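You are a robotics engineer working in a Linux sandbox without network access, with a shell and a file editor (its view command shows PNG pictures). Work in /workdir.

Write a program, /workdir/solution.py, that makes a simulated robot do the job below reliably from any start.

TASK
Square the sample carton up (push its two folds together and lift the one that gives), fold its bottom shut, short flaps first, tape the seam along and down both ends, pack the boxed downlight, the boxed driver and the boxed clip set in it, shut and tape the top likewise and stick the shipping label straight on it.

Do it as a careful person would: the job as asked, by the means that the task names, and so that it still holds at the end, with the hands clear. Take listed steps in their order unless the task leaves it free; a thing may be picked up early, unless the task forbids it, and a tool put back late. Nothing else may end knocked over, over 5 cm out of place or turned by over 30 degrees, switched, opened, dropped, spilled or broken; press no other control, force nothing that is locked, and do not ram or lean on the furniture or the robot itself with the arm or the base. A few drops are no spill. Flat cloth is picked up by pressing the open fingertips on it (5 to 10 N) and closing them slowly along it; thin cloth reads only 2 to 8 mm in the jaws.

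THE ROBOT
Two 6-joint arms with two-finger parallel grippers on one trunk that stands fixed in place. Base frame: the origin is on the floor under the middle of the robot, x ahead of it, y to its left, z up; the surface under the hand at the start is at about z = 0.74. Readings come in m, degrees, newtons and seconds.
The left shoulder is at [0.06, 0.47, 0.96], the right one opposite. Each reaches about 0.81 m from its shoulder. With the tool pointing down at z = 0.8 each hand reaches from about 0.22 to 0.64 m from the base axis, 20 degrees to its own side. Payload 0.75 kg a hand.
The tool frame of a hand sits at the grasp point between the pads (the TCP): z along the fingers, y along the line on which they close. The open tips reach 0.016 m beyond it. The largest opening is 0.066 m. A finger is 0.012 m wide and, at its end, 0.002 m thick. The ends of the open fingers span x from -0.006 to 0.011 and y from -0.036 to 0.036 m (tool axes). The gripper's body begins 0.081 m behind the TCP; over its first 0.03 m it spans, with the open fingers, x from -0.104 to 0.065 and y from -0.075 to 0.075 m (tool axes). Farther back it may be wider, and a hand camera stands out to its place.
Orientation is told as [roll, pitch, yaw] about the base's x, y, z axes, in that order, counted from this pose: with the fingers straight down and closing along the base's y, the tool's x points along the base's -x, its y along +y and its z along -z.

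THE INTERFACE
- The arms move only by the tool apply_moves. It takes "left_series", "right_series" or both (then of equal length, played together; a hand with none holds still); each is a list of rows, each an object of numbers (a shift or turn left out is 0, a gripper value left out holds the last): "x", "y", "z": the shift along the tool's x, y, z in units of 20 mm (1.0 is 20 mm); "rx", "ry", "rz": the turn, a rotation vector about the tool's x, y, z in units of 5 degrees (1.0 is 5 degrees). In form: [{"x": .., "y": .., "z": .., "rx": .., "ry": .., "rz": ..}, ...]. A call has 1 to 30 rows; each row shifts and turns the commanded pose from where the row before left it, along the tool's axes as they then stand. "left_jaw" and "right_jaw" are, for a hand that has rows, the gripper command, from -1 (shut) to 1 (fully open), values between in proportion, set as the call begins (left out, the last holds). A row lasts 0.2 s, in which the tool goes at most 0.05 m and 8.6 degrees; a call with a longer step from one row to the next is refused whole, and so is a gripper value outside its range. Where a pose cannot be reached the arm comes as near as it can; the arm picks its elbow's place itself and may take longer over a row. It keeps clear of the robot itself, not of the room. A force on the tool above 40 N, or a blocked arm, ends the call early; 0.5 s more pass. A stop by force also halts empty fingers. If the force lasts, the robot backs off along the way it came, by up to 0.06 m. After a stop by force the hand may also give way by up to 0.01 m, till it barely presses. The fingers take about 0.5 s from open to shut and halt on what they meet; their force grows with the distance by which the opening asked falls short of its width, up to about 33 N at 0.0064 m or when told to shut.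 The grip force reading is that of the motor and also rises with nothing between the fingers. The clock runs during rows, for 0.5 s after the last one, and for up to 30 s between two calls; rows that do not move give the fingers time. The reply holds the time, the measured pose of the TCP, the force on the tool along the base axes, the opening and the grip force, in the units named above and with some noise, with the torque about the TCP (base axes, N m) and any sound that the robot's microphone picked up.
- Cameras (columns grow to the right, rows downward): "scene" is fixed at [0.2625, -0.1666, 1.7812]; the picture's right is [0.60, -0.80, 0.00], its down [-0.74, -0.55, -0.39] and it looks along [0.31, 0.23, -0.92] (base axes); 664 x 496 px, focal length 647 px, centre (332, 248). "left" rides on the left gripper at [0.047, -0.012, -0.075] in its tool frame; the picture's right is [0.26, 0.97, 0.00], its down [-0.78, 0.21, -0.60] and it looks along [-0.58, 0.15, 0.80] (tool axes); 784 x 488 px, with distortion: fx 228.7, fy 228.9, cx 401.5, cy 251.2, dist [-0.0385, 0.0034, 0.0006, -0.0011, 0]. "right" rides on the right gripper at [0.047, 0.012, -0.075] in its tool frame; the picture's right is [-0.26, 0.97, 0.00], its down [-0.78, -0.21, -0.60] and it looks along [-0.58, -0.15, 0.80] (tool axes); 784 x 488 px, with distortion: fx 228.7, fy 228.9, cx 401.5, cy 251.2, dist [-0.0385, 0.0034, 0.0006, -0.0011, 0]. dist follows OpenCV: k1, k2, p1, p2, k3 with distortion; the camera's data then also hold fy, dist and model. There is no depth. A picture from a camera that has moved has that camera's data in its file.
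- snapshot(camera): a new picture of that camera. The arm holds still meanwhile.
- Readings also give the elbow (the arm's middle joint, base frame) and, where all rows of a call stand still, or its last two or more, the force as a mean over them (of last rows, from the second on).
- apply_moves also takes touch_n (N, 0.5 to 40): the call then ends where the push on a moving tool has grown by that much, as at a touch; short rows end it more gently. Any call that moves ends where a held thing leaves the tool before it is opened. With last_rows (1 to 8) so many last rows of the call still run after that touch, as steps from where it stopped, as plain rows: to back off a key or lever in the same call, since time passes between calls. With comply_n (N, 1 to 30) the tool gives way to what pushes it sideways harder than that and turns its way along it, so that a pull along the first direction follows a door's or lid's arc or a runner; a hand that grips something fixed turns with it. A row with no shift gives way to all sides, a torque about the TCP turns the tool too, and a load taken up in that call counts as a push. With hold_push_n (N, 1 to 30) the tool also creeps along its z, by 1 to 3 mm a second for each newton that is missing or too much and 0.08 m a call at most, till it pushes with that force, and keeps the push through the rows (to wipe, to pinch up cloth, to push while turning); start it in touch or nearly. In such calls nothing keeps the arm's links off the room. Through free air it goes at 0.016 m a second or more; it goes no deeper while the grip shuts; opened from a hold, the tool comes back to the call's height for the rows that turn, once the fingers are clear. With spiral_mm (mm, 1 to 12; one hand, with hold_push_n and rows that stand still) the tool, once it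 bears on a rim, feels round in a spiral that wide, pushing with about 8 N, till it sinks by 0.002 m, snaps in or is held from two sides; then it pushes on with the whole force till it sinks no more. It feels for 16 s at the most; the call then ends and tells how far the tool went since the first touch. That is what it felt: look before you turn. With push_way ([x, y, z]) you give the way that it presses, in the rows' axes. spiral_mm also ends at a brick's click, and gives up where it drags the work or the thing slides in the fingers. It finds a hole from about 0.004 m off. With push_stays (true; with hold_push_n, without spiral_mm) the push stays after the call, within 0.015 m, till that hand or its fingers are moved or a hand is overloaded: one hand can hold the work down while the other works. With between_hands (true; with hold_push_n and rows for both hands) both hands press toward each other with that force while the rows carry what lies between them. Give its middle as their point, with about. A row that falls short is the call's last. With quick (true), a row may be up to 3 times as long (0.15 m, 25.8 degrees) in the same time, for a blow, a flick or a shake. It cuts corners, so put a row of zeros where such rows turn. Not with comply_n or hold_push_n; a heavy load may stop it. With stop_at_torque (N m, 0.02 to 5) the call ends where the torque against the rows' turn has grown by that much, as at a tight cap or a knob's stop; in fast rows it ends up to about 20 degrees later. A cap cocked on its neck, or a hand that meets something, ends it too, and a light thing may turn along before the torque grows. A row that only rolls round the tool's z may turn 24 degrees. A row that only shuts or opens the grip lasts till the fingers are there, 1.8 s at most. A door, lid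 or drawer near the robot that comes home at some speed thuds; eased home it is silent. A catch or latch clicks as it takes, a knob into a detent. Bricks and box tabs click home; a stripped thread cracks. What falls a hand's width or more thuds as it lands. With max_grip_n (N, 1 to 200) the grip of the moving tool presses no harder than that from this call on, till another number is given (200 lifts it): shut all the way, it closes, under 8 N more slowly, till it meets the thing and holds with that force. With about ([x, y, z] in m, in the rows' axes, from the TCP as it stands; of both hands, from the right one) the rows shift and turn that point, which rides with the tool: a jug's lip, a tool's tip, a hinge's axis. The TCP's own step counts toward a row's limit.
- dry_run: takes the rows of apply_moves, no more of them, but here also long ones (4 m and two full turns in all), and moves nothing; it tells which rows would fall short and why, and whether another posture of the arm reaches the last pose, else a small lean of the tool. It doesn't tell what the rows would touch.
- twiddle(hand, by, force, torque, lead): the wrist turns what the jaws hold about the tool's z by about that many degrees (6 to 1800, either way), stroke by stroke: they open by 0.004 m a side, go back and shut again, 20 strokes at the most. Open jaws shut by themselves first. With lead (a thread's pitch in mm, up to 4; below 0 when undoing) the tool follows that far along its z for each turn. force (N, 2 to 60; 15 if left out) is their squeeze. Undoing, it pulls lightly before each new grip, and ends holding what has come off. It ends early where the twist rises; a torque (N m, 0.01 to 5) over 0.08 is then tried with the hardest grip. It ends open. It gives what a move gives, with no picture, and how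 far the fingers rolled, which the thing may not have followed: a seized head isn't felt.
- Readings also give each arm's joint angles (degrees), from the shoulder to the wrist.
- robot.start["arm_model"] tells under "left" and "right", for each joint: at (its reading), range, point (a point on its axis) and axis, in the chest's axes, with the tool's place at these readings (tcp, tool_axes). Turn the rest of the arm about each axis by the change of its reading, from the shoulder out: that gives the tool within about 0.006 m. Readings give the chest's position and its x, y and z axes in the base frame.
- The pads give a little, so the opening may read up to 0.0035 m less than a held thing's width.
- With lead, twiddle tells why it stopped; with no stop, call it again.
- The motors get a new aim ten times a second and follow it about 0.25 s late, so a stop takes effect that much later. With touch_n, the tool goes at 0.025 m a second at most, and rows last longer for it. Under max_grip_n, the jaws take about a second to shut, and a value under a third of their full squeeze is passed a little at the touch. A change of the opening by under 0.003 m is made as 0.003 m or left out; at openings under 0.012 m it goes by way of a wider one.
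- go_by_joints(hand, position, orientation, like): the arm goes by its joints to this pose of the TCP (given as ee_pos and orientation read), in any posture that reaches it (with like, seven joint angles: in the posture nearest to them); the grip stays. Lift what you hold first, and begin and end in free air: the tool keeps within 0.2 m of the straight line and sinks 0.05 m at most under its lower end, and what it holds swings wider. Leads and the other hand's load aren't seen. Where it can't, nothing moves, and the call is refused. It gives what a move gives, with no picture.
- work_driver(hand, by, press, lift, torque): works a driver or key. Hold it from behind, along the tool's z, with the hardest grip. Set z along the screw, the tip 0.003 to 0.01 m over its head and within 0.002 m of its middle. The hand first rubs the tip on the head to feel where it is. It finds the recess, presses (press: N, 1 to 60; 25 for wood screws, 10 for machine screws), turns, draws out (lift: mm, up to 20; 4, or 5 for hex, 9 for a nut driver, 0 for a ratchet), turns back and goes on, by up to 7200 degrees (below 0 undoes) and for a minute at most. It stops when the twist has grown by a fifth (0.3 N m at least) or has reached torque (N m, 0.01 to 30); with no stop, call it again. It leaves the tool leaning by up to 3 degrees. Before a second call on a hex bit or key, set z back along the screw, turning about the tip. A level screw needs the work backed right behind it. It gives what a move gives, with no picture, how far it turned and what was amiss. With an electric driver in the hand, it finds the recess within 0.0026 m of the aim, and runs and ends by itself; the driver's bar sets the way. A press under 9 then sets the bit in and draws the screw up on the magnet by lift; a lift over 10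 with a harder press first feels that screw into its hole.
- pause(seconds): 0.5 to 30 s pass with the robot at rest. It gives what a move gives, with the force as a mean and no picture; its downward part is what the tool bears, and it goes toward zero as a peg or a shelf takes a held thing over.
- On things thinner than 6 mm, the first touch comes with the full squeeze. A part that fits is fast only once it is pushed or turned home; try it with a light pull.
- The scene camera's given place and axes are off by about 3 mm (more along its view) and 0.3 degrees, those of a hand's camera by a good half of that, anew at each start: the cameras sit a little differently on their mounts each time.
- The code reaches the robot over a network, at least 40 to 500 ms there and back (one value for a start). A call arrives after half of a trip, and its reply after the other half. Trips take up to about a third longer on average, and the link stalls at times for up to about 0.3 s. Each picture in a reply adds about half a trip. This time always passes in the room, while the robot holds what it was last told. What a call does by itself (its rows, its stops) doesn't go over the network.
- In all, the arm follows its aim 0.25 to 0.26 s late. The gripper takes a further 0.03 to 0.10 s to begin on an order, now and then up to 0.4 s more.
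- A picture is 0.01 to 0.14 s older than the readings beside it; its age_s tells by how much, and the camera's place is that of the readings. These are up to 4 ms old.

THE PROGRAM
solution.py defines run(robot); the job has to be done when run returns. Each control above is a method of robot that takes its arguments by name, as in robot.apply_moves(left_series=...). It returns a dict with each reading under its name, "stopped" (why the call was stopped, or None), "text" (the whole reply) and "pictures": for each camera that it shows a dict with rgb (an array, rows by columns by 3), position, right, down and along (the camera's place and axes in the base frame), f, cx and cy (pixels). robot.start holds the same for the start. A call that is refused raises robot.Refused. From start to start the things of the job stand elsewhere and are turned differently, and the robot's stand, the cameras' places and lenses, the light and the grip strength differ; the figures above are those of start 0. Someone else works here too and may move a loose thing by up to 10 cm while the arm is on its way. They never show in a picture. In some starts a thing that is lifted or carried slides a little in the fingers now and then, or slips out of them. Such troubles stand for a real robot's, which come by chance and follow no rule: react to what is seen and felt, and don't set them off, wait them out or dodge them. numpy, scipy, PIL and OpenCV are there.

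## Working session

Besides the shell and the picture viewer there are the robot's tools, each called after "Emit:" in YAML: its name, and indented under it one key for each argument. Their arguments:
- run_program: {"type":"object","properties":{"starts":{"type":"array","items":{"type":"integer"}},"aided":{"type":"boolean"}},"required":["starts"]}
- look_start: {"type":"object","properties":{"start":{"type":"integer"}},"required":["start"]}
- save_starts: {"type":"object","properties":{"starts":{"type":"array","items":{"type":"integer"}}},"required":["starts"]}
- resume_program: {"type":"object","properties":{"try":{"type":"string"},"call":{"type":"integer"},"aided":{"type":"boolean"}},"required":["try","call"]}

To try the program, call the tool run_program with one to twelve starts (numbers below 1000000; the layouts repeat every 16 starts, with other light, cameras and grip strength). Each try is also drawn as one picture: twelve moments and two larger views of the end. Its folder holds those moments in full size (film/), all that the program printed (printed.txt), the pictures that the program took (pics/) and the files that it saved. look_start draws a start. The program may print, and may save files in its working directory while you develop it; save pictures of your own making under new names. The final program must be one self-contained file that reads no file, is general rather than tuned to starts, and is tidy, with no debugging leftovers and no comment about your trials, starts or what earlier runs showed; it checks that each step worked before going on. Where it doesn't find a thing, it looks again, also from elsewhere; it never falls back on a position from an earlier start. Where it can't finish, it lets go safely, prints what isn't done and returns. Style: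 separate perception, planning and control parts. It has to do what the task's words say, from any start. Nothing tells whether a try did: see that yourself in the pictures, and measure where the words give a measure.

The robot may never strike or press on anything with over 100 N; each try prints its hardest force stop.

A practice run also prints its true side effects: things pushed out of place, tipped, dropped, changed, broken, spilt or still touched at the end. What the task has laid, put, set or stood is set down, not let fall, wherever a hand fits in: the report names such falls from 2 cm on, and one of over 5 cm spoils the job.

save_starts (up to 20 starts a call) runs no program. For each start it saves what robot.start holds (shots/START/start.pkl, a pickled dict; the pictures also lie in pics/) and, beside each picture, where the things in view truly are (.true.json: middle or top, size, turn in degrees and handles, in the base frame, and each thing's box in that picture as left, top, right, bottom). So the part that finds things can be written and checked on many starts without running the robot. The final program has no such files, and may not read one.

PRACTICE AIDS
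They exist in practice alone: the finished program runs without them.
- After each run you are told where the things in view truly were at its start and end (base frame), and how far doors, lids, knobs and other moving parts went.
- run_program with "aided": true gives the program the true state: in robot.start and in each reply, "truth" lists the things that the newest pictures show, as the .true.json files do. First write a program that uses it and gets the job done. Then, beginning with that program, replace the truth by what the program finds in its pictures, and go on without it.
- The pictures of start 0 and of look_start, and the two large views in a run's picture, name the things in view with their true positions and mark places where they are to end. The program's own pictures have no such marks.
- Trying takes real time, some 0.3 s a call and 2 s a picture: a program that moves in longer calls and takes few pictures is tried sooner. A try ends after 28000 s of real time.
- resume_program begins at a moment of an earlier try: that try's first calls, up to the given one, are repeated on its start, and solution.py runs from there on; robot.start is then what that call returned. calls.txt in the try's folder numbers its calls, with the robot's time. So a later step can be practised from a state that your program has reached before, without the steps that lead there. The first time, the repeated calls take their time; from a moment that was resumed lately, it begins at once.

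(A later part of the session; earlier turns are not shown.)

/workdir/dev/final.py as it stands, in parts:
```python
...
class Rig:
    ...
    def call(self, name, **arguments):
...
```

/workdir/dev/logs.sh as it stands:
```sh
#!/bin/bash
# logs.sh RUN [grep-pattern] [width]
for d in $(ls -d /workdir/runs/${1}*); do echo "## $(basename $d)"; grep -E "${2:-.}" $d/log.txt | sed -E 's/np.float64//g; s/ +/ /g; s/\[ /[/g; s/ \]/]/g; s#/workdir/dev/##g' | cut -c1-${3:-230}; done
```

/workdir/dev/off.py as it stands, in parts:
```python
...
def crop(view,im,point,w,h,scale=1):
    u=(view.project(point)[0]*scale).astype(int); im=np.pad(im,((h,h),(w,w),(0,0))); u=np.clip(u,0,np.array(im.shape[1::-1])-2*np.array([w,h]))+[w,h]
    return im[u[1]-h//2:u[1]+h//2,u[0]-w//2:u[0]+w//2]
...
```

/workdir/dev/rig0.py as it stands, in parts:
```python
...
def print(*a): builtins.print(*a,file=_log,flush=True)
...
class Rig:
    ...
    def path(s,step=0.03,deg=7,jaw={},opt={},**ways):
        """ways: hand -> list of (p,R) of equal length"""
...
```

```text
truly, at the start (base frame, m): boxed downlight middle [0.493, 0.248, 0.761], turned -69.0 degrees; sample carton inside top [0.35, -0.021, 0.828], turned -96.0 degrees; boxed driver middle [0.589, 0.053, 0.756], turned 93.0 degrees; boxed clip set middle [0.275, 0.23, 0.755], turned 177.0 degrees; shipping label middle [0.584, -0.246, 0.815], turned -89.0 degrees; sample carton back bottom flap middle [0.282, -0.185, 0.752], turned to 0.0 degrees (shut 90.0, open 0.0); sample carton back wall middle [0.376, -0.195, 0.752], turned to 178.0 degrees (shut 90.0, open 0.0); sample carton front bottom flap middle [0.301, -0.016, 0.742], turned to 0.0 degrees (shut 90.0, open 0.0); sample carton left bottom flap middle [0.308, 0.019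, 0.749], turned to 0.0 degrees (shut 90.0, open 0.0); sample carton left wall middle [0.398, 0.009, 0.749], turned to 2.0 degrees (shut 90.0, open 0.0); sample carton back top flap middle [0.469, -0.205, 0.752], turned to 0.0 degrees (shut 90.0, open 0.0); sample carton front top flap middle [0.487, -0.036, 0.742], turned to 0.0 degrees (shut 90.0, open 0.0); sample carton left top flap middle [0.487, -0.001, 0.749], turned to 0.0 degrees (shut 90.0, open 0.0); label feeder middle [0.61, -0.246, 0.777], turned -89.0 degrees; red tape gun middle [0.456, -0.438, 0.769], turned 6.0 degrees
truly, at the end (base frame, m): sample carton middle [0.339, -0.162, 0.877], turned -23.0 degrees; boxed downlight middle [0.493, 0.298, 0.761], turned 1.0 degrees; sample carton inside top [0.372, -0.083, 0.922], turned -23.0 degrees; boxed driver middle [0.594, 0.38, 0.756], turned 144.0 degrees; boxed clip set middle [0.252, 0.24, 0.755], turned -179.0 degrees; shipping label middle [0.584, -0.246, 0.815], turned -89.0 degrees; sample carton back bottom flap middle [0.393, -0.017, 0.967], turned to 25.1 degrees (shut 90.0, open 0.0); sample carton left bottom flap middle [0.297, -0.049, 0.92], turned to 94.2 degrees (shut 90.0, open 0.0); red tape gun middle [0.456, -0.438, 0.769], turned 6.0 degrees; sample carton back wall middle [0.4, 0.0, 0.877], turned to 87.9 degrees (shut 90.0, open 0.0); sample carton left wall middle [0.257, -0.034, 0.876], turned to 92.1 degrees (shut 90.0, open 0.0); sample carton front bottom flap middle [0.352, -0.131, 0.954], turned to 52.4 degrees (shut 90.0, open 0.0); sample carton right bottom flap middle [0.441, -0.113, 0.922], turned to 93.3 degrees (shut 90.0, open 0.0); sample carton left top flap middle [0.258, -0.034, 0.786], turned to -0.0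 degrees (shut 90.0, open 0.0); sample carton front top flap middle [0.34, -0.16, 0.783], turned to 3.4 degrees (shut 90.0, open 0.0); sample carton right top flap middle [0.482, -0.129, 0.788], turned to 0.0 degrees (shut 90.0, open 0.0)
truly, parts that move: sample carton back bottom flap turns from 90 (shut) to 0 (open) degrees: 0 at the start, 0 to 25.7 on the way, 25.1 at the end; sample carton back wall turns from 90 (shut) to 0 (open) degrees: 178 at the start, 45 to 178 on the way, 87.9 at the end; sample carton front bottom flap turns from 90 (shut) to 0 (open) degrees: 0 at the start, 0 to 90.4 on the way, 52.4 at the end; sample carton left bottom flap turns from 90 (shut) to 0 (open) degrees: 0 at the start, 0 to 154.3 on the way, 94.2 at the end; sample carton left wall turns from 90 (shut) to 0 (open) degrees: 2 at the start, 2 to 135 on the way, 92.1 at the end; sample carton back top flap turns from 90 (shut) to 0 (open) degrees: 0 at the start, -3.9 to 0.5 on the way, -3.5 at the end; sample carton front top flap turns from 90 (shut) to 0 (open) degrees: 0 at the start, 0 to 4.4 on the way, 3.4 at the end; sample carton left top flap turns from 90 (shut) to 0 (open) degrees: 0 at the start, 0 to 0 on the way, -0 at the end

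start 5: the program ran to its end; ended at 327 s after 151 calls; force stops 0; side effects: order back is still touched; picture: runs/086_start5/film.png
truly, at the start (base frame, m): sample carton middle [0.375, 0.131, 0.742], turned -90.0 degrees; boxed downlight middle [0.588, 0.186, 0.761], turned -106.0 degrees; sample carton inside top [0.33, 0.131, 0.828], turned -90.0 degrees; boxed driver middle [0.493, 0.364, 0.756], turned 97.0 degrees; boxed clip set middle [0.281, 0.358, 0.755], turned -4.0 degrees; shipping label middle [0.61, -0.154, 0.815], turned -90.0 degrees; sample carton back wall middle [0.375, -0.039, 0.752], turned to 178.0 degrees (shut 90.0, open 0.0); sample carton back bottom flap middle [0.281, -0.039, 0.752], turned to 0.0 degrees (shut 90.0, open 0.0); sample carton back top flap middle [0.469, -0.039, 0.752], turned to 0.0 degrees (shut 90.0, open 0.0); sample carton front bottom flap middle [0.281, 0.131, 0.742], turned to 0.0 degrees (shut 90.0, open 0.0); sample carton left wall middle [0.375, 0.166, 0.749], turned to 2.0 degrees (shut 90.0, open 0.0); sample carton left bottom flap middle [0.285, 0.166, 0.749], turned to 0.0 degrees (shut 90.0, open 0.0); sample carton front top flap middle [0.469, 0.131, 0.742], turned to 0.0 degrees (shut 90.0, open 0.0); sample carton left top flap middle [0.465, 0.166, 0.749], turned to 0.0 degrees (shut 90.0, open 0.0); red tape gun middle [0.399, -0.307, 0.769], turned 5.0 degrees; label feeder middle [0.636, -0.154, 0.777], turned -90.0 degrees
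truly, at the end (base frame, m): sample carton middle [0.385, 0.115, 0.742], turned -91.0 degrees; boxed downlight middle [0.598, 0.299, 0.761], turned -90.0 degrees; boxed driver middle [0.493, 0.364, 0.756], turned 97.0 degrees; boxed clip set middle [0.281, 0.358, 0.755], turned -4.0 degrees; shipping label middle [0.61, -0.154, 0.815], turned -90.0 degrees; sample carton right wall middle [0.382, -0.009, 0.829], turned to 88.5 degrees (shut 90.0, open 0.0); sample carton back wall middle [0.384, 0.111, 0.915], turned to 91.5 degrees (shut 90.0, open 0.0); sample carton right bottom flap middle [0.292, -0.007, 0.828], turned to 0.0 degrees (shut 90.0, open 0.0); sample carton right top flap middle [0.471, -0.011, 0.828], turned to -0.0 degrees (shut 90.0, open 0.0); sample carton back bottom flap middle [0.291, 0.113, 0.915], turned to 0.0 degrees (shut 90.0, open 0.0); sample carton back top flap middle [0.478, 0.109, 0.915], turned to 0.0 degrees (shut 90.0, open 0.0); sample carton front bottom flap middle [0.291, 0.117, 0.742], turned to 0.2 degrees (shut 90.0, open 0.0); sample carton front top flap middle [0.478, 0.113, 0.742], turned to 0.1 degrees (shut 90.0, open 0.0); sample carton left wall middle [0.387, 0.235, 0.829], turned to 88.5 degrees (shut 90.0, open 0.0); sample carton left bottom flap middle [0.298, 0.237, 0.829], turned to 0.2 degrees (shut 90.0, open 0.0); sample carton left top flap middle [0.477, 0.233, 0.829], turned to 0.0 degrees (shut 90.0, open 0.0)
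truly, parts that move: sample carton back wall turns from 90 (shut) to 0 (open) degrees: 178 at the start, 91.1 to 178 on the way, 91.5 at the end; sample carton back bottom flap turns from 90 (shut) to 0 (open) degrees: 0 at the start, 0 to 0 on the way, 0 at the end; sample carton back top flap turns from 90 (shut) to 0 (open) degrees: 0 at the start, 0 to 0 on the way, 0 at the end; sample carton front bottom flap turns from 90 (shut) to 0 (open) degrees: 0 at the start, 0 to 0.2 on the way, 0.2 at the end; sample carton left wall turns from 90 (shut) to 0 (open) degrees: 2 at the start, 2 to 88.9 on the way, 88.5 at the end; sample carton left bottom flap turns from 90 (shut) to 0 (open) degrees: 0 at the start, 0 to 0.2 on the way, 0.2 at the end; sample carton front top flap turns from 90 (shut) to 0 (open) degrees: 0 at the start, 0 to 0.1 on the way, 0.1 at the end; sample carton left top flap turns from 90 (shut) to 0 (open) degrees: 0 at the start, 0 to 0 on the way, 0 at the end

start 6: the program ran to its end; ended at 824 s after 393 calls; force stops 0; side effects: order back bottom is still touched; order gun is still touched; picture: runs/086_start6/film.png
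truly, at the start (base frame, m): sample carton middle [0.425, -0.069, 0.742], turned -90.0 degrees; boxed downlight middle [0.558, 0.236, 0.761], turned 100.0 degrees; sample carton inside top [0.38, -0.069, 0.828], turned -90.0 degrees; boxed driver middle [0.455, 0.196, 0.756], turned -94.0 degrees; boxed clip set middle [0.348, 0.267, 0.755], turned -172.0 degrees; shipping label middle [0.66, -0.354, 0.815], turned -90.0 degrees; sample carton back bottom flap middle [0.331, -0.239, 0.752], turned to 0.0 degrees (shut 90.0, open 0.0); sample carton front bottom flap middle [0.331, -0.069, 0.742], turned to 0.0 degrees (shut 90.0, open 0.0); sample carton left bottom flap middle [0.335, -0.034, 0.749], turned to 0.0 degrees (shut 90.0, open 0.0); sample carton back wall middle [0.425, -0.239, 0.752], turned to 178.0 degrees (shut 90.0, open 0.0); sample carton left wall middle [0.425, -0.034, 0.749], turned to 2.0 degrees (shut 90.0, open 0.0); sample carton back top flap middle [0.519, -0.239, 0.752], turned to 0.0 degrees (shut 90.0, open 0.0); sample carton front top flap middle [0.519, -0.069, 0.742], turned to 0.0 degrees (shut 90.0, open 0.0); sample carton left top flap middle [0.515, -0.034, 0.749], turned to 0.0 degrees (shut 90.0, open 0.0)
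truly, at the end (base frame, m): sample carton middle [0.311, -0.16, 0.876], turned -29.0 degrees; boxed downlight middle [0.603, 0.239, 0.761], turned 150.0 degrees; boxed driver middle [0.443, 0.32, 0.756], turned -60.0 degrees; boxed clip set middle [0.323, 0.341, 0.755], turned -180.0 degrees; shipping label middle [0.66, -0.354, 0.815], turned -90.0 degrees; sample carton back bottom flap middle [0.393, -0.028, 0.966], turned to 26.1 degrees (shut 90.0, open 0.0); sample carton left bottom flap middle [0.287, -0.048, 0.92], turned to 93.6 degrees (shut 90.0, open 0.0); sample carton back wall middle [0.402, -0.012, 0.876], turned to 92.2 degrees (shut 90.0, open 0.0); red tape gun middle [0.585, -0.188, 1.0], turned 147.0 degrees; sample carton front bottom flap middle [0.328, -0.13, 0.954], turned to 52.1 degrees (shut 90.0, open 0.0); sample carton left wall middle [0.25, -0.026, 0.876], turned to 87.8 degrees (shut 90.0, open 0.0); sample carton right bottom flap middle [0.426, -0.123, 0.92], turned to 93.8 degrees (shut 90.0, open 0.0); sample carton back top flap middle [0.403, -0.009, 0.783], turned to -4.2 degrees (shut 90.0, open 0.0); sample carton left top flap middle [0.25, -0.026, 0.786], turned to -0.0 degrees (shut 90.0, open 0.0); label feeder middle [0.686, -0.354, 0.777], turned -90.0 degrees; leaflet middle [0.814, 0.006, 0.873], turned -90.0 degrees
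truly, parts that move: sample carton back bottom flap turns from 90 (shut) to 0 (open) degrees: 0 at the start, 0 to 26.1 on the way, 26.1 at the end; sample carton front bottom flap turns from 90 (shut) to 0 (open) degrees: 0 at the start, -0.3 to 90.4 on the way, 52.1 at the end; sample carton left bottom flap turns from 90 (shut) to 0 (open) degrees: 0 at the start, 0 to 153.6 on the way, 93.6 at the end; sample carton back wall turns from 90 (shut) to 0 (open) degrees: 178 at the start, 45 to 178 on the way, 92.2 at the end; sample carton left wall turns from 90 (shut) to 0 (open) degrees: 2 at the start, 2 to 135 on the way, 87.8 at the end; sample carton back top flap turns from 90 (shut) to 0 (open) degrees: 0 at the start, -5.4 to 0.5 on the way, -4.2 at the end; sample carton front top flap turns from 90 (shut) to 0 (open) degrees: 0 at the start, 0 to 6.9 on the way, 6.8 at the end; sample carton left top flap turns from 90 (shut) to 0 (open) degrees: 0 at the start, 0 to 0 on the way, -0 at the end

start 7: the program ran to its end; ended at 809 s after 392 calls; force stops 0; side effects: order back bottom is still touched; order gun is still touched; picture: runs/086_start7/film.png
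truly, at the start (base frame, m): sample carton middle [0.407, -0.105, 0.742], turned -85.0 degrees; boxed downlight middle [0.489, 0.127, 0.761], turned 63.0 degrees; sample carton inside top [0.362, -0.109, 0.828], turned -85.0 degrees; boxed driver middle [0.293, 0.184, 0.756], turned -12.0 degrees; boxed clip set middle [0.301, 0.083, 0.755], turned -99.0 degrees; shipping label middle [0.67, -0.392, 0.815], turned -99.0 degrees; sample carton front bottom flap middle [0.313, -0.113, 0.742], turned to 0.0 degrees (shut 90.0, open 0.0); sample carton left bottom flap middle [0.314, -0.078, 0.749], turned to 0.0 degrees (shut 90.0, open 0.0); sample carton back bottom flap middle [0.327, -0.283, 0.752], turned to 0.0 degrees (shut 90.0, open 0.0); sample carton left wall middle [0.404, -0.07, 0.749], turned to 2.0 degrees (shut 90.0, open 0.0); sample carton back wall middle [0.421, -0.275, 0.752], turned to 178.0 degrees (shut 90.0, open 0.0); sample carton left top flap middle [0.493, -0.063, 0.749], turned to 0.0 degrees (shut 90.0, open 0.0); sample carton front top flap middle [0.5, -0.098, 0.742], turned to 0.0 degrees (shut 90.0, open 0.0); sample carton back top flap middle [0.514, -0.267, 0.752], turned to 0.0 degrees (shut 90.0, open 0.0)
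truly, at the end (base frame, m): sample carton middle [0.307, -0.166, 0.876], turned -28.0 degrees; boxed downlight middle [0.542, 0.26, 0.761], turned 150.0 degrees; sample carton inside top [0.348, -0.089, 0.921], turned -28.0 degrees; boxed driver middle [0.263, 0.242, 0.756], turned -60.0 degrees; boxed clip set middle [0.324, 0.339, 0.755], turned -180.0 degrees; shipping label middle [0.67, -0.392, 0.815], turned -99.0 degrees; sample carton back bottom flap middle [0.385, -0.033, 0.966], turned to 26.6 degrees (shut 90.0, open 0.0); sample carton left bottom flap middle [0.28, -0.056, 0.92], turned to 93.6 degrees (shut 90.0, open 0.0); red tape gun middle [0.582, -0.197, 1.005], turned 147.0 degrees; sample carton back wall middle [0.394, -0.015, 0.876], turned to 92.3 degrees (shut 90.0, open 0.0); sample carton front bottom flap middle [0.321, -0.141, 0.96], turned to 41.2 degrees (shut 90.0, open 0.0); sample carton left wall middle [0.243, -0.034, 0.876], turned to 87.7 degrees (shut 90.0, open 0.0); sample carton right bottom flap middle [0.421, -0.126, 0.92], turned to 93.9 degrees (shut 90.0, open 0.0); sample carton back top flap middle [0.394, -0.015, 0.783], turned to -1.3 degrees (shut 90.0, open 0.0); sample carton left top flap middle [0.243, -0.034, 0.787], turned to -0.0 degrees (shut 90.0, open 0.0); sample carton front top flap middle [0.308, -0.166, 0.783], turned to 0.8 degrees (shut 90.0, open 0.0)
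truly, parts that move: sample carton front bottom flap turns from 90 (shut) to 0 (open) degrees: 0 at the start, -0.2 to 90.4 on the way, 41.2 at the end; sample carton left bottom flap turns from 90 (shut) to 0 (open) degrees: 0 at the start, 0 to 153.7 on the way, 93.6 at the end; sample carton back bottom flap turns from 90 (shut) to 0 (open) degrees: 0 at the start, 0 to 26.7 on the way, 26.6 at the end; sample carton left wall turns from 90 (shut) to 0 (open) degrees: 2 at the start, 2 to 135 on the way, 87.7 at the end; sample carton back wall turns from 90 (shut) to 0 (open) degrees: 178 at the start, 45 to 178 on the way, 92.3 at the end; sample carton left top flap turns from 90 (shut) to 0 (open) degrees: 0 at the start, 0 to 0 on the way, -0 at the end; sample carton front top flap turns from 90 (shut) to 0 (open) degrees: 0 at the start, 0 to 6.3 on the way, 0.8 at the end; sample carton back top flap turns from 90 (shut) to 0 (open) degrees: 0 at the start, -4.9 to 0.3 on the way, -1.3 at the end

start 9: the program ran to its end; ended at 1305 s after 634 calls; force stops 0; side effects: order back top is still touched; order front top is still touched; picture: runs/086_start9/film.png
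truly, at the start (base frame, m): sample carton middle [0.375, -0.019, 0.742], turned -90.0 degrees; boxed downlight middle [0.545, 0.195, 0.761], turned -158.0 degrees; sample carton inside top [0.33, -0.019, 0.828], turned -90.0 degrees; boxed driver middle [0.396, 0.333, 0.756], turned -171.0 degrees; boxed clip set middle [0.391, 0.218, 0.755], turned 64.0 degrees; shipping label middle [0.61, -0.304, 0.815], turned -90.0 degrees; sample carton back wall middle [0.375, -0.189, 0.752], turned to 178.0 degrees (shut 90.0, open 0.0); sample carton back bottom flap middle [0.281, -0.189, 0.752], turned to 0.0 degrees (shut 90.0, open 0.0); sample carton front bottom flap middle [0.281, -0.019, 0.742], turned to 0.0 degrees (shut 90.0, open 0.0); sample carton left wall middle [0.375, 0.016, 0.749], turned to 2.0 degrees (shut 90.0, open 0.0); sample carton left bottom flap middle [0.285, 0.016, 0.749], turned to 0.0 degrees (shut 90.0, open 0.0); sample carton back top flap middle [0.469, -0.189, 0.752], turned to 0.0 degrees (shut 90.0, open 0.0); sample carton front top flap middle [0.469, -0.019, 0.742], turned to 0.0 degrees (shut 90.0, open 0.0); sample carton left top flap middle [0.465, 0.016, 0.749], turned to 0.0 degrees (shut 90.0, open 0.0); leaflet middle [0.764, 0.056, 0.873], turned -90.0 degrees; label feeder middle [0.636, -0.304, 0.777], turned -90.0 degrees
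truly, at the end (base frame, m): sample carton middle [0.348, -0.118, 0.792], turned 151.0 degrees; boxed clip set middle [0.455, -0.05, 0.762], turned 150.0 degrees; shipping label middle [0.61, -0.304, 0.815], turned -90.0 degrees; sample carton right top flap middle [0.32, -0.002, 0.839], turned to 89.8 degrees (shut 90.0, open 0.0); sample carton front top flap middle [0.369, -0.08, 0.843], turned to 89.8 degrees (shut 90.0, open 0.0); sample carton back top flap middle [0.407, -0.002, 0.843], turned to 90.1 degrees (shut 90.0, open 0.0); sample carton right wall middle [0.282, 0.018, 0.792], turned to 88.4 degrees (shut 90.0, open 0.0); sample carton back wall middle [0.428, 0.036, 0.792], turned to 91.6 degrees (shut 90.0, open 0.0); sample carton left top flap middle [0.456, -0.08, 0.839], turned to 89.8 degrees (shut 90.0, open 0.0); sample carton front bottom flap middle [0.369, -0.08, 0.742], turned to 90.0 degrees (shut 90.0, open 0.0); sample carton left wall middle [0.494, -0.1, 0.792], turned to 88.4 degrees (shut 90.0, open 0.0); red tape gun middle [0.395, -0.458, 0.769], turned 6.0 degrees; label feeder middle [0.636, -0.304, 0.777], turned -90.0 degrees; leaflet middle [0.764, 0.056, 0.873], turned -90.0 degrees
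truly, parts that move: sample carton back wall turns from 90 (shut) to 0 (open) degrees: 178 at the start, 45 to 178 on the way, 91.6 at the end; sample carton back bottom flap turns from 90 (shut) to 0 (open) degrees: 0 at the start, 0 to 90.4 on the way, 90 at the end; sample carton front bottom flap turns from 90 (shut) to 0 (open) degrees: 0 at the start, -0.1 to 90.4 on the way, 90 at the end; sample carton left wall turns from 90 (shut) to 0 (open) degrees: 2 at the start, 2 to 135 on the way, 88.4 at the end; sample carton left bottom flap turns from 90 (shut) to 0 (open) degrees: 0 at the start, 0 to 154.2 on the way, 89.7 at the end; sample carton back top flap turns from 90 (shut) to 0 (open) degrees: 0 at the start, -1.9 to 90.3 on the way, 90.1 at the end; sample carton front top flap turns from 90 (shut) to 0 (open) degrees: 0 at the start, -0.6 to 90.3 on the way, 89.8 at the end; sample carton left top flap turns from 90 (shut) to 0 (open) degrees: 0 at the start, 0 to 124.4 on the way, 89.8 at the end

start 10: the program ran to its end; ended at 137 s after 67 calls; force stops 0; side effects: none; picture: runs/086_start10/film.png
truly, at the start (base frame, m): sample carton middle [0.474, -0.017, 0.742], turned -97.0 degrees; boxed downlight middle [0.457, 0.318, 0.761], turned -152.0 degrees; sample carton inside top [0.43, -0.012, 0.828], turned -97.0 degrees; boxed driver middle [0.287, 0.178, 0.756], turned -74.0 degrees; boxed clip set middle [0.296, 0.343, 0.755], turned 62.0 degrees; shipping label middle [0.635, -0.247, 0.815], turned -100.0 degrees; sample carton back bottom flap middle [0.361, -0.175, 0.752], turned to 0.0 degrees (shut 90.0, open 0.0); sample carton back wall middle [0.454, -0.186, 0.752], turned to 178.0 degrees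 (shut 90.0, open 0.0); sample carton front bottom flap middle [0.381, -0.006, 0.742], turned to 0.0 degrees (shut 90.0, open 0.0); sample carton left bottom flap middle [0.389, 0.028, 0.749], turned to 0.0 degrees (shut 90.0, open 0.0); sample carton left wall middle [0.478, 0.018, 0.749], turned to 2.0 degrees (shut 90.0, open 0.0); sample carton back top flap middle [0.547, -0.197, 0.752], turned to 0.0 degrees (shut 90.0, open 0.0); sample carton front top flap middle [0.567, -0.028, 0.742], turned to 0.0 degrees (shut 90.0, open 0.0); sample carton left top flap middle [0.567, 0.007, 0.749], turned to 0.0 degrees (shut 90.0, open 0.0); label feeder middle [0.661, -0.252, 0.777], turned -100.0 degrees
truly, at the end (base frame, m): sample carton middle [0.474, -0.017, 0.742], turned -97.0 degrees; boxed downlight middle [0.457, 0.318, 0.761], turned -152.0 degrees; sample carton inside top [0.43, -0.012, 0.828], turned -97.0 degrees; boxed driver middle [0.287, 0.178, 0.756], turned -74.0 degrees; boxed clip set middle [0.296, 0.343, 0.755], turned 62.0 degrees; shipping label middle [0.635, -0.247, 0.815], turned -100.0 degrees; sample carton left bottom flap middle [0.389, 0.028, 0.749], turned to 0.0 degrees (shut 90.0, open 0.0); sample carton left wall middle [0.478, 0.018, 0.749], turned to 2.0 degrees (shut 90.0, open 0.0); sample carton left top flap middle [0.567, 0.007, 0.749], turned to 0.0 degrees (shut 90.0, open 0.0); sample carton front bottom flap middle [0.381, -0.006, 0.742], turned to 0.0 degrees (shut 90.0, open 0.0); sample carton front top flap middle [0.567, -0.028, 0.742], turned to 0.0 degrees (shut 90.0, open 0.0); leaflet middle [0.764, 0.056, 0.873], turned -90.0 degrees; red tape gun middle [0.516, -0.476, 0.769], turned 30.0 degrees
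truly, parts that move: sample carton back bottom flap turns from 90 (shut) to 0 (open) degrees: 0 at the start, 0 to 0 on the way, 0 at the end; sample carton back wall turns from 90 (shut) to 0 (open) degrees: 178 at the start, 178 to 178 on the way, 178 at the end; sample carton front bottom flap turns from 90 (shut) to 0 (open) degrees: 0 at the start, 0 to 0 on the way, 0 at the end; sample carton left bottom flap turns from 90 (shut) to 0 (open) degrees: 0 at the start, 0 to 0 on the way, 0 at the end; sample carton left wall turns from 90 (shut) to 0 (open) degrees: 2 at the start, 2 to 2 on the way, 2 at the end; sample carton back top flap turns from 90 (shut) to 0 (open) degrees: 0 at the start, 0 to 0 on the way, 0 at the end; sample carton front top flap turns from 90 (shut) to 0 (open) degrees: 0 at the start, 0 to 0 on the way, 0 at the end; sample carton left top flap turns from 90 (shut) to 0 (open) degrees: 0 at the start, 0 to 0 on the way, 0 at the end

start 13: the program ran to its end; ended at 897 s after 448 calls; force stops 0; side effects: order lamp was dropped, not set down; boxed downlight was let fall 5 cm into its place; picture: runs/086_start13/film.png
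truly, at the start (base frame, m): sample carton middle [0.35, -0.073, 0.742], turned -103.0 degrees; boxed downlight middle [0.545, 0.239, 0.761], turned 69.0 degrees; sample carton inside top [0.306, -0.063, 0.828], turned -103.0 degrees; boxed driver middle [0.356, 0.312, 0.756], turned 36.0 degrees; boxed clip set middle [0.263, 0.189, 0.755], turned -166.0 degrees; shipping label middle [0.723, -0.276, 0.815], turned -102.0 degrees; sample carton back wall middle [0.312, -0.239, 0.752], turned to 178.0 degrees (shut 90.0, open 0.0); sample carton left wall middle [0.357, -0.039, 0.749], turned to 2.0 degrees (shut 90.0, open 0.0); sample carton front bottom flap middle [0.258, -0.052, 0.742], turned to 0.0 degrees (shut 90.0, open 0.0); sample carton back bottom flap middle [0.22, -0.218, 0.752], turned to 0.0 degrees (shut 90.0, open 0.0); sample carton left bottom flap middle [0.27, -0.019, 0.749], turned to 0.0 degrees (shut 90.0, open 0.0); sample carton front top flap middle [0.441, -0.094, 0.742], turned to 0.0 degrees (shut 90.0, open 0.0); sample carton back top flap middle [0.403, -0.259, 0.752], turned to 0.0 degrees (shut 90.0, open 0.0); sample carton left top flap middle [0.445, -0.059, 0.749], turned to 0.0 degrees (shut 90.0, open 0.0); red tape gun middle [0.482, -0.422, 0.769], turned 10.0 degrees
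truly, at the end (base frame, m): sample carton middle [0.361, -0.056, 0.792], turned 180.0 degrees; boxed downlight middle [0.528, 0.269, 0.761], turned 148.0 degrees; sample carton inside top [0.361, 0.031, 0.748], turned 180.0 degrees; boxed driver middle [0.358, 0.341, 0.756], turned 0.0 degrees; boxed clip set middle [0.258, 0.222, 0.755], turned -180.0 degrees; shipping label middle [0.723, -0.276, 0.815], turned -102.0 degrees; sample carton back top flap middle [0.355, 0.118, 0.886], turned to -0.2 degrees (shut 90.0, open 0.0); sample carton back wall middle [0.355, 0.118, 0.792], turned to 92.2 degrees (shut 90.0, open 0.0); sample carton left top flap middle [0.48, 0.031, 0.882], turned to -0.0 degrees (shut 90.0, open 0.0); sample carton left wall middle [0.48, 0.031, 0.792], turned to 87.8 degrees (shut 90.0, open 0.0); sample carton left bottom flap middle [0.437, 0.029, 0.746], turned to 90.0 degrees (shut 90.0, open 0.0); sample carton back bottom flap middle [0.355, 0.074, 0.742], turned to 90.2 degrees (shut 90.0, open 0.0); leaflet middle [0.751, 0.037, 0.873], turned -95.0 degrees; sample carton front bottom flap middle [0.361, -0.013, 0.742], turned to 90.2 degrees (shut 90.0, open 0.0); sample carton right bottom flap middle [0.279, 0.032, 0.746], turned to 90.0 degrees (shut 90.0, open 0.0); sample carton front top flap middle [0.361, -0.055, 0.886], turned to 0.8 degrees (shut 90.0, open 0.0)
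truly, parts that move: sample carton back wall turns from 90 (shut) to 0 (open) degrees: 178 at the start, 45 to 178 on the way, 92.2 at the end; sample carton left wall turns from 90 (shut) to 0 (open) degrees: 2 at the start, 2 to 135 on the way, 87.8 at the end; sample carton front bottom flap turns from 90 (shut) to 0 (open) degrees: 0 at the start, -0.1 to 90.4 on the way, 90.2 at the end; sample carton back bottom flap turns from 90 (shut) to 0 (open) degrees: 0 at the start, 0 to 90.4 on the way, 90.2 at the end; sample carton left bottom flap turns from 90 (shut) to 0 (open) degrees: 0 at the start, 0 to 153.6 on the way, 90 at the end; sample carton front top flap turns from 90 (shut) to 0 (open) degrees: 0 at the start, -2.3 to 1.5 on the way, 0.8 at the end; sample carton back top flap turns from 90 (shut) to 0 (open) degrees: 0 at the start, -1.2 to 3.5 on the way, -0.2 at the end; sample carton left top flap turns from 90 (shut) to 0 (open) degrees: 0 at the start, 0 to 0 on the way, -0 at the end

start 14: the program ran to its end; ended at 829 s after 384 calls; force stops 0; side effects: order gun is still touched; order back bottom is still touched; picture: runs/086_start14/film.png
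truly, at the start (base frame, m): sample carton middle [0.413, -0.025, 0.742], turned -68.0 degrees; boxed downlight middle [0.536, 0.162, 0.761], turned -4.0 degrees; sample carton inside top [0.372, -0.041, 0.828], turned -68.0 degrees; boxed driver middle [0.61, 0.044, 0.756], turned -107.0 degrees; boxed clip set middle [0.585, 0.306, 0.755], turned -115.0 degrees; shipping label middle [0.68, -0.275, 0.815], turned -115.0 degrees; sample carton front bottom flap middle [0.326, -0.06, 0.742], turned to 0.0 degrees (shut 90.0, open 0.0); sample carton left bottom flap middle [0.316, -0.026, 0.749], turned to 0.0 degrees (shut 90.0, open 0.0); sample carton back bottom flap middle [0.39, -0.217, 0.752], turned to 0.0 degrees (shut 90.0, open 0.0); sample carton left wall middle [0.4, 0.008, 0.749], turned to 2.0 degrees (shut 90.0, open 0.0); sample carton back wall middle [0.477, -0.182, 0.752], turned to 178.0 degrees (shut 90.0, open 0.0); sample carton left top flap middle [0.483, 0.042, 0.749], turned to 0.0 degrees (shut 90.0, open 0.0); sample carton front top flap middle [0.5, 0.011, 0.742], turned to 0.0 degrees (shut 90.0, open 0.0); sample carton back top flap middle [0.564, -0.147, 0.752], turned to 0.0 degrees (shut 90.0, open 0.0); lens carrier middle [0.395, 0.882, 0.746], turned -86.0 degrees; red tape gun middle [0.371, -0.417, 0.769], turned 6.0 degrees
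truly, at the end (base frame, m): sample carton middle [0.318, -0.177, 0.877], turned -25.0 degrees; boxed downlight middle [0.443, 0.338, 0.761], turned -1.0 degrees; boxed driver middle [0.608, 0.409, 0.756], turned -35.0 degrees; boxed clip set middle [0.585, 0.306, 0.755], turned -115.0 degrees; shipping label middle [0.68, -0.275, 0.815], turned -115.0 degrees; sample carton back bottom flap middle [0.39, -0.038, 0.967], turned to 23.7 degrees (shut 90.0, open 0.0); sample carton left bottom flap middle [0.286, -0.067, 0.92], turned to 93.8 degrees (shut 90.0, open 0.0); sample carton back wall middle [0.398, -0.023, 0.877], turned to 92.3 degrees (shut 90.0, open 0.0); red tape gun middle [0.588, -0.19, 1.002], turned 151.0 degrees; sample carton left wall middle [0.248, -0.048, 0.876], turned to 87.7 degrees (shut 90.0, open 0.0); sample carton front bottom flap middle [0.33, -0.152, 0.96], turned to 40.1 degrees (shut 90.0, open 0.0); sample carton right bottom flap middle [0.43, -0.132, 0.92], turned to 94.1 degrees (shut 90.0, open 0.0); sample carton back top flap middle [0.398, -0.022, 0.783], turned to -1.8 degrees (shut 90.0, open 0.0); sample carton left top flap middle [0.248, -0.048, 0.786], turned to -0.0 degrees (shut 90.0, open 0.0); sample carton front top flap middle [0.318, -0.176, 0.783], turned to 1.0 degrees (shut 90.0, open 0.0); label feeder middle [0.703, -0.286, 0.777], turned -115.0 degrees
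truly, parts that move: sample carton front bottom flap turns from 90 (shut) to 0 (open) degrees: 0 at the start, -0.5 to 88 on the way, 40.1 at the end; sample carton left bottom flap turns from 90 (shut) to 0 (open) degrees: 0 at the start, 0 to 153.9 on the way, 93.8 at the end; sample carton back bottom flap turns from 90 (shut) to 0 (open) degrees: 0 at the start, 0 to 24.2 on the way, 23.7 at the end; sample carton left wall turns from 90 (shut) to 0 (open) degrees: 2 at the start, 2 to 135 on the way, 87.7 at the end; sample carton back wall turns from 90 (shut) to 0 (open) degrees: 178 at the start, 45 to 178 on the way, 92.3 at the end; sample carton left top flap turns from 90 (shut) to 0 (open) degrees: 0 at the start, 0 to 0 on the way, -0 at the end; sample carton front top flap turns from 90 (shut) to 0 (open) degrees: 0 at the start, 0 to 3.2 on the way, 1 at the end; sample carton back top flap turns from 90 (shut) to 0 (open) degrees: 0 at the start, -4 to 0.3 on the way, -1.8 at the end

start 15: the program ran to its end; ended at 743 s after 371 calls; force stops 0; side effects: order back bottom is still touched; order gun is still touched; picture: runs/086_start15/film.png
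truly, at the start (base frame, m): sample carton middle [0.441, 0.066, 0.742], turned -95.0 degrees; boxed downlight middle [0.574, 0.36, 0.761], turned 77.0 degrees; sample carton inside top [0.396, 0.07, 0.828], turned -95.0 degrees; boxed driver middle [0.454, 0.29, 0.756], turned -92.0 degrees; boxed clip set middle [0.341, 0.255, 0.755], turned 166.0 degrees; shipping label middle [0.705, -0.274, 0.815], turned -112.0 degrees; sample carton back bottom flap middle [0.332, -0.095, 0.752], turned to 0.0 degrees (shut 90.0, open 0.0); sample carton back wall middle [0.426, -0.103, 0.752], turned to 178.0 degrees (shut 90.0, open 0.0); sample carton front bottom flap middle [0.347, 0.075, 0.742], turned to 0.0 degrees (shut 90.0, open 0.0); sample carton left bottom flap middle [0.354, 0.109, 0.749], turned to 0.0 degrees (shut 90.0, open 0.0); sample carton back top flap middle [0.519, -0.111, 0.752], turned to 0.0 degrees (shut 90.0, open 0.0); sample carton left wall middle [0.444, 0.101, 0.749], turned to 2.0 degrees (shut 90.0, open 0.0); sample carton front top flap middle [0.534, 0.058, 0.742], turned to 0.0 degrees (shut 90.0, open 0.0); sample carton left top flap middle [0.534, 0.093, 0.749], turned to 0.0 degrees (shut 90.0, open 0.0); red tape gun middle [0.443, -0.366, 0.769], turned 8.0 degrees
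truly, at the end (base frame, m): sample carton middle [0.298, -0.163, 0.877], turned -29.0 degrees; boxed downlight middle [0.574, 0.36, 0.761], turned 77.0 degrees; sample carton inside top [0.34, -0.087, 0.921], turned -29.0 degrees; boxed driver middle [0.434, 0.32, 0.756], turned -32.0 degrees; boxed clip set middle [0.296, 0.338, 0.755], turned -180.0 degrees; shipping label middle [0.705, -0.274, 0.815], turned -112.0 degrees; sample carton back bottom flap middle [0.379, -0.032, 0.966], turned to 27.2 degrees (shut 90.0, open 0.0); sample carton left bottom flap middle [0.273, -0.051, 0.92], turned to 93.7 degrees (shut 90.0, open 0.0); sample carton back wall middle [0.388, -0.014, 0.877], turned to 92.3 degrees (shut 90.0, open 0.0); red tape gun middle [0.564, -0.197, 1.0], turned 147.0 degrees; sample carton front bottom flap middle [0.312, -0.138, 0.96], turned to 41.4 degrees (shut 90.0, open 0.0); sample carton left wall middle [0.237, -0.029, 0.876], turned to 87.7 degrees (shut 90.0, open 0.0); sample carton right bottom flap middle [0.413, -0.126, 0.92], turned to 93.9 degrees (shut 90.0, open 0.0); sample carton back top flap middle [0.389, -0.013, 0.783], turned to -1.5 degrees (shut 90.0, open 0.0); sample carton left top flap middle [0.237, -0.029, 0.786], turned to -0.0 degrees (shut 90.0, open 0.0); sample carton front top flap middle [0.298, -0.162, 0.783], turned to 1.1 degrees (shut 90.0, open 0.0)
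truly, parts that move: sample carton back bottom flap turns from 90 (shut) to 0 (open) degrees: 0 at the start, 0 to 27.2 on the way, 27.2 at the end; sample carton back wall turns from 90 (shut) to 0 (open) degrees: 178 at the start, 45 to 178 on the way, 92.3 at the end; sample carton front bottom flap turns from 90 (shut) to 0 (open) degrees: 0 at the start, 0 to 90.4 on the way, 41.4 at the end; sample carton left bottom flap turns from 90 (shut) to 0 (open) degrees: 0 at the start, 0 to 153.6 on the way, 93.7 at the end; sample carton back top flap turns from 90 (shut) to 0 (open) degrees: 0 at the start, -4.8 to 0.6 on the way, -1.5 at the end; sample carton left wall turns from 90 (shut) to 0 (open) degrees: 2 at the start, 2 to 135 on the way, 87.7 at the end; sample carton front top flap turns from 90 (shut) to 0 (open) degrees: 0 at the start, 0 to 5.8 on the way, 1.1 at the end; sample carton left top flap turns from 90 (shut) to 0 (open) degrees: 0 at the start, 0 to 0 on the way, -0 at the end
```

```bash
cd /workdir
for d in runs/086*; do echo "## $d: $(grep MARK $d/log.txt | tail -1)"; grep -A12 EXC $d/log.txt | grep -E "Trouble|Error|OutOfReach|, in " | tail -3 | sed -E 's/.*line ([0-9]+), in /\1 /' | cut -c1-170 | tr '\n' ';'; echo; done; dev/logs.sh 086_start2 . 200 | grep -A9 "MARK before shut_bottom"
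```

```text
## runs/086_start0: 240/585 === MARK before tape_seam
2395 tape_wall;    raise Trouble("the tape does not take");prog.Trouble: the tape does not take;
## runs/086_start1: 
85 run;2009 learn_arms;TypeError: 'NoneType' object is not subscriptable;
## runs/086_start10: 63/131 === MARK before make_room
1975 see_box;    raise Trouble(f"the {name} is not to be seen");prog.Trouble: the downlight is not to be seen;
## runs/086_start13: 436/879 === MARK before pack
1838 check;    raise Trouble(f"a move was stopped: {stop}");prog.Trouble: a move was stopped: stopped in row 4 (left hand): the held thing left the tool; the commanded pose is now the measured one;
## runs/086_start14: 275/673 === MARK before tape_seam
2395 tape_wall;    raise Trouble("the tape does not take");prog.Trouble: the tape does not take;
## runs/086_start15: 259/600 === MARK before tape_seam
2395 tape_wall;    raise Trouble("the tape does not take");prog.Trouble: the tape does not take;
## runs/086_start2: 280/628 === MARK before tape_seam
2395 tape_wall;    raise Trouble("the tape does not take");prog.Trouble: the tape does not take;
## runs/086_start4: 288/707 === MARK before tape_seam
1838 check;    raise Trouble(f"a move was stopped: {stop}");prog.Trouble: a move was stopped: stopped in row 3 (right hand): the force on the tool passed its limit at 40 N (the readings are from after the stop); the commanded pose;
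## runs/086_start5: 111/216 === MARK before square_up
993 trace;    raise OutOfReach(f"the {hand} arm's joints cannot follow at {np.round(tcp.origin, 2)}: {joints.round()}");prog.OutOfReach: the right arm's joints cannot follow at [0.4 0.1 0.9]: [56. 62. 25. 13. 73. 55.];
## runs/086_start6: 280/667 === MARK before tape_seam
2395 tape_wall;    raise Trouble("the tape does not take");prog.Trouble: the tape does not take;
## runs/086_start7: 281/665 === MARK before tape_seam
2395 tape_wall;    raise Trouble("the tape does not take");prog.Trouble: the tape does not take;
## runs/086_start9: 633/1305 === MARK before tape_seam
1782 call;    raise OutOfReach(str(refusal)) from refusal;prog.OutOfReach: it found no way there; nothing moved;
236/486 === MARK before shut_bottom
243/505 C shorts est [386 -40 876] yaw 91.6 th 92 up [0 1 0 1] | true [380 -42 876] yaw 91.6 top [0 0 -100] lb=154 rb=153 th=88
243/505 l [419 56 879] miss [1 0 -1 0 0 0] F [4 -9 1] op 0 q [56 34 73 -19 62 66] | r [424 -134 880] miss [1 0 0 0 0 0] F [2 7 1] op 0 q [49 23 93 -19 53 55] |
252/569 C seen 122/127 doubt [0.4 0.5 0.2 0.3] est [385 -40 876] yaw 91.6 th 93 up [99 99 -1 1] | true [380 -43 876] yaw 91.6 top [0 0 -100] lb=154 rb=99 th=88
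258/584 C dragged est [385 -40 876] yaw 91.6 th 93 up [99 99 -1 1] | true [384 -43 876] yaw 151.1 top [0 0 -100] lb=97 rb=97 th=88
258/584 r [366 -128 978] miss [0 0 1 0 0 0] F [-4 -4 -2] op 2 q [39 26 69 18 94 -115] |
264/596 C seen 123/127 doubt [0.4 0.5 0.2 0.4] est [387 -38 876] yaw 151.3 th 92 up [99 99 0 1] | true [384 -44 876] yaw 151.1 top [0 0 -100] lb=97 rb=97 th=88
272/617 C longs est [387 -38 876] yaw 151.3 th 92 up [99 99 0 1] | true [373 -77 876] yaw 164.2 top [0 0 -100] bb=22 bt=-3 fb=90 ft=4 lb=95 rb=94 th=89
272/617 l [362 -17 944] miss [10 2 12 -1 0 1] F [0 4 13] op 66 q [67 25 82 -30 47 55] | r [366 -67 928] miss [1 -3 -4 0 0 0] F [1 0 8] op 0 q [47 13 104 22 34 30] |
279/627 C seen 52/73 doubt [0.5 0.6 0.4 0.5] est [365 -84 876] yaw 156.0 th 88 up [90 90 90 90] | true [362 -91 877] yaw 157.5 top [0 0 -100] bb=21 bt=-3 fb=41 ft=3 lb=95 rb=94 th=92
```

```bash
cd /workdir; cat dev/lastpics.py dev/pair.py | head -40; for s in 9 13 0 6; do dev/logs.sh 086_start$s . 190 | grep -A10 "MARK before shut_bottom" | grep -A1 "C longs"; done; sed -n '265,275p' runs/086_start2/calls.txt | cut -c1-120
```

```text
import sys,glob
from PIL import Image
d=sorted(glob.glob('/workdir/runs/%s*'%sys.argv[1]))[-1]; F=sorted(glob.glob(d+'/pics/*.png'))[-int(sys.argv[2]):]
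ims=[]
for f in F:
    im=Image.open(f); w,h=im.size
    ims.append(im.crop((200,0,620,400)) if 'scene' not in f else im.crop((220,80,500,346)).resize((420,400),Image.BICUBIC))
o=Image.new('RGB',(420*len(ims),400)); [o.paste(x,(420*i,0)) for i,x in enumerate(ims)]; o.save('/workdir/pics/m.png')
"""pair.py RUN i,j,k [x0 y0 size]: the hand's and the scene's pictures side by side"""
from PIL import Image
import glob,sys
d=sorted(glob.glob('/workdir/runs/%s*'%sys.argv[1]))[-1]; K=list(map(int,sys.argv[2].split(','))); x,y,w=map(int,sys.argv[3:6]) if len(sys.argv)>3 else (330,10,180)
F=sorted(glob.glob(d+'/pics/*right.png')); S=sorted(glob.glob(d+'/pics/*scene.png'))
o=Image.new('RGB',(300*len(K),500))
for i,k in enumerate(K):
    o.paste(Image.open(F[k]).crop((230,60,530,310)),(300*i,0)); o.paste(Image.open(S[k]).crop((x,y,x+w,y+w*5//6)).resize((300,250),Image.BICUBIC),(300*i,250))
o.save('/workdir/pics/m.png')
256/585 C longs est [385 -43 876] yaw 151.5 th 92 up [99 99 0 1] | true [386 -49 876] yaw 156.5 top [0 0 -100] bb=87 fb=90 lb=94 rb=94 th=88
256/585 l [361 -18 937] miss [11 6 4 0 -1 1] F [1 5 8] op 66 q [68 26 83 -34 46 54] | r [365 -70 933] miss [1 -2 0 0 0 0] F [-1 -4 10] op 0 q [46 12 105 26 35 30] |
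273/614 C longs est [390 -41 876] yaw 151.4 th 92 up [99 99 0 0] | true [393 -39 876] yaw 153.9 top [0 0 -100] bb=89 bt=3 fb=90 ft=-2 lb=94 rb=94 th=88
273/614 l [367 -15 935] miss [12 7 3 0 -1 1] F [1 8 6] op 66 q [66 26 82 -33 47 51] | r [367 -70 933] miss [-1 -3 0 0 0 0] F [-2 -4 12] op 0 q [46 11 105 26 33 34] |
232/572 C longs est [424 -39 876] yaw 151.5 th 92 up [100 99 -1 1] | true [413 -73 876] yaw 161.0 top [0 0 -100] bb=24 bt=-2 fb=90 lb=94 rb=94 th=88
232/572 l [401 -13 943] miss [13 7 11 -1 -1 1] F [0 6 14] op 66 q [62 28 77 -26 47 49] | r [401 -67 931] miss [0 -3 -1 0 0 0] F [-4 -6 10] op 0 q [44 16 98 24 38 30] |
272/654 C longs est [387 -42 876] yaw 151.2 th 91 up [99 99 0 0] | true [383 -75 876] yaw 157.6 top [0 0 -100] bb=24 bt=-5 fb=90 lb=94 rb=94 th=88
272/654 l [368 -15 944] miss [16 8 12 -1 -1 2] F [-1 9 16] op 66 q [67 26 81 -32 46 52] | r [365 -72 930] miss [0 -5 -2 -1 0 0] F [-1 -6 8] op 0 q [47 12 105 23 33 32] |
265 600.1 s apply_moves
266 602.3 s apply_moves
267 605.3 s apply_moves
268 607.5 s apply_moves
269 609.0 s apply_moves
270 615.2 s apply_moves
271 616.7 s pause
272 616.8 s snapshot
273 618.5 s apply_moves
274 620.1 s apply_moves
275 622.0 s apply_moves
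```

```bash
cd /workdir; cat > dev/pic.py <<'E'
"""pic.py RUN call[,call..] [x y w] : scene (or other) pictures taken at/after these calls, cropped"""
import sys,glob,json,os
from PIL import Image
d=sorted(glob.glob('/workdir/runs/%s*'%sys.argv[1]))[-1]
snaps=[int(l.split()[0]) for l in open(d+'/calls.txt') if 'snapshot' in l]
F=[f for f in sorted(glob.glob(d+'/pics/*.png'),key=lambda f:int(os.path.basename(f).split('_')[0])) if not os.path.basename(f).startswith('000')]
snaps=snaps[len(snaps)-len(F):]
x,y,w=map(int,sys.argv[3:6]) if len(sys.argv)>3 else (220,200,280)
ims=[]
for c in map(int,sys.argv[2].split(',')):
    k=next(i for i,s in enumerate(snaps) if s>=c); im=Image.open(F[k]); print(snaps[k],F[k])
    ims.append(im.crop((x,y,x+w,y+w)).resize((460,460),Image.BICUBIC) if 'scene' in F[k] else im.crop((150,0,638,488)).resize((460,460)))
o=Image.new('RGB',(460*len(ims),460)); [o.paste(m,(460*i,0)) for i,m in enumerate(ims)]; o.save('/workdir/pics/m.png')
E
python3 dev/pic.py 086_start2 264,272,279
```

```text
264 /workdir/runs/086_start2/pics/303_scene.png
272 /workdir/runs/086_start2/pics/311_scene.png
279 /workdir/runs/086_start2/pics/318_scene.png
```

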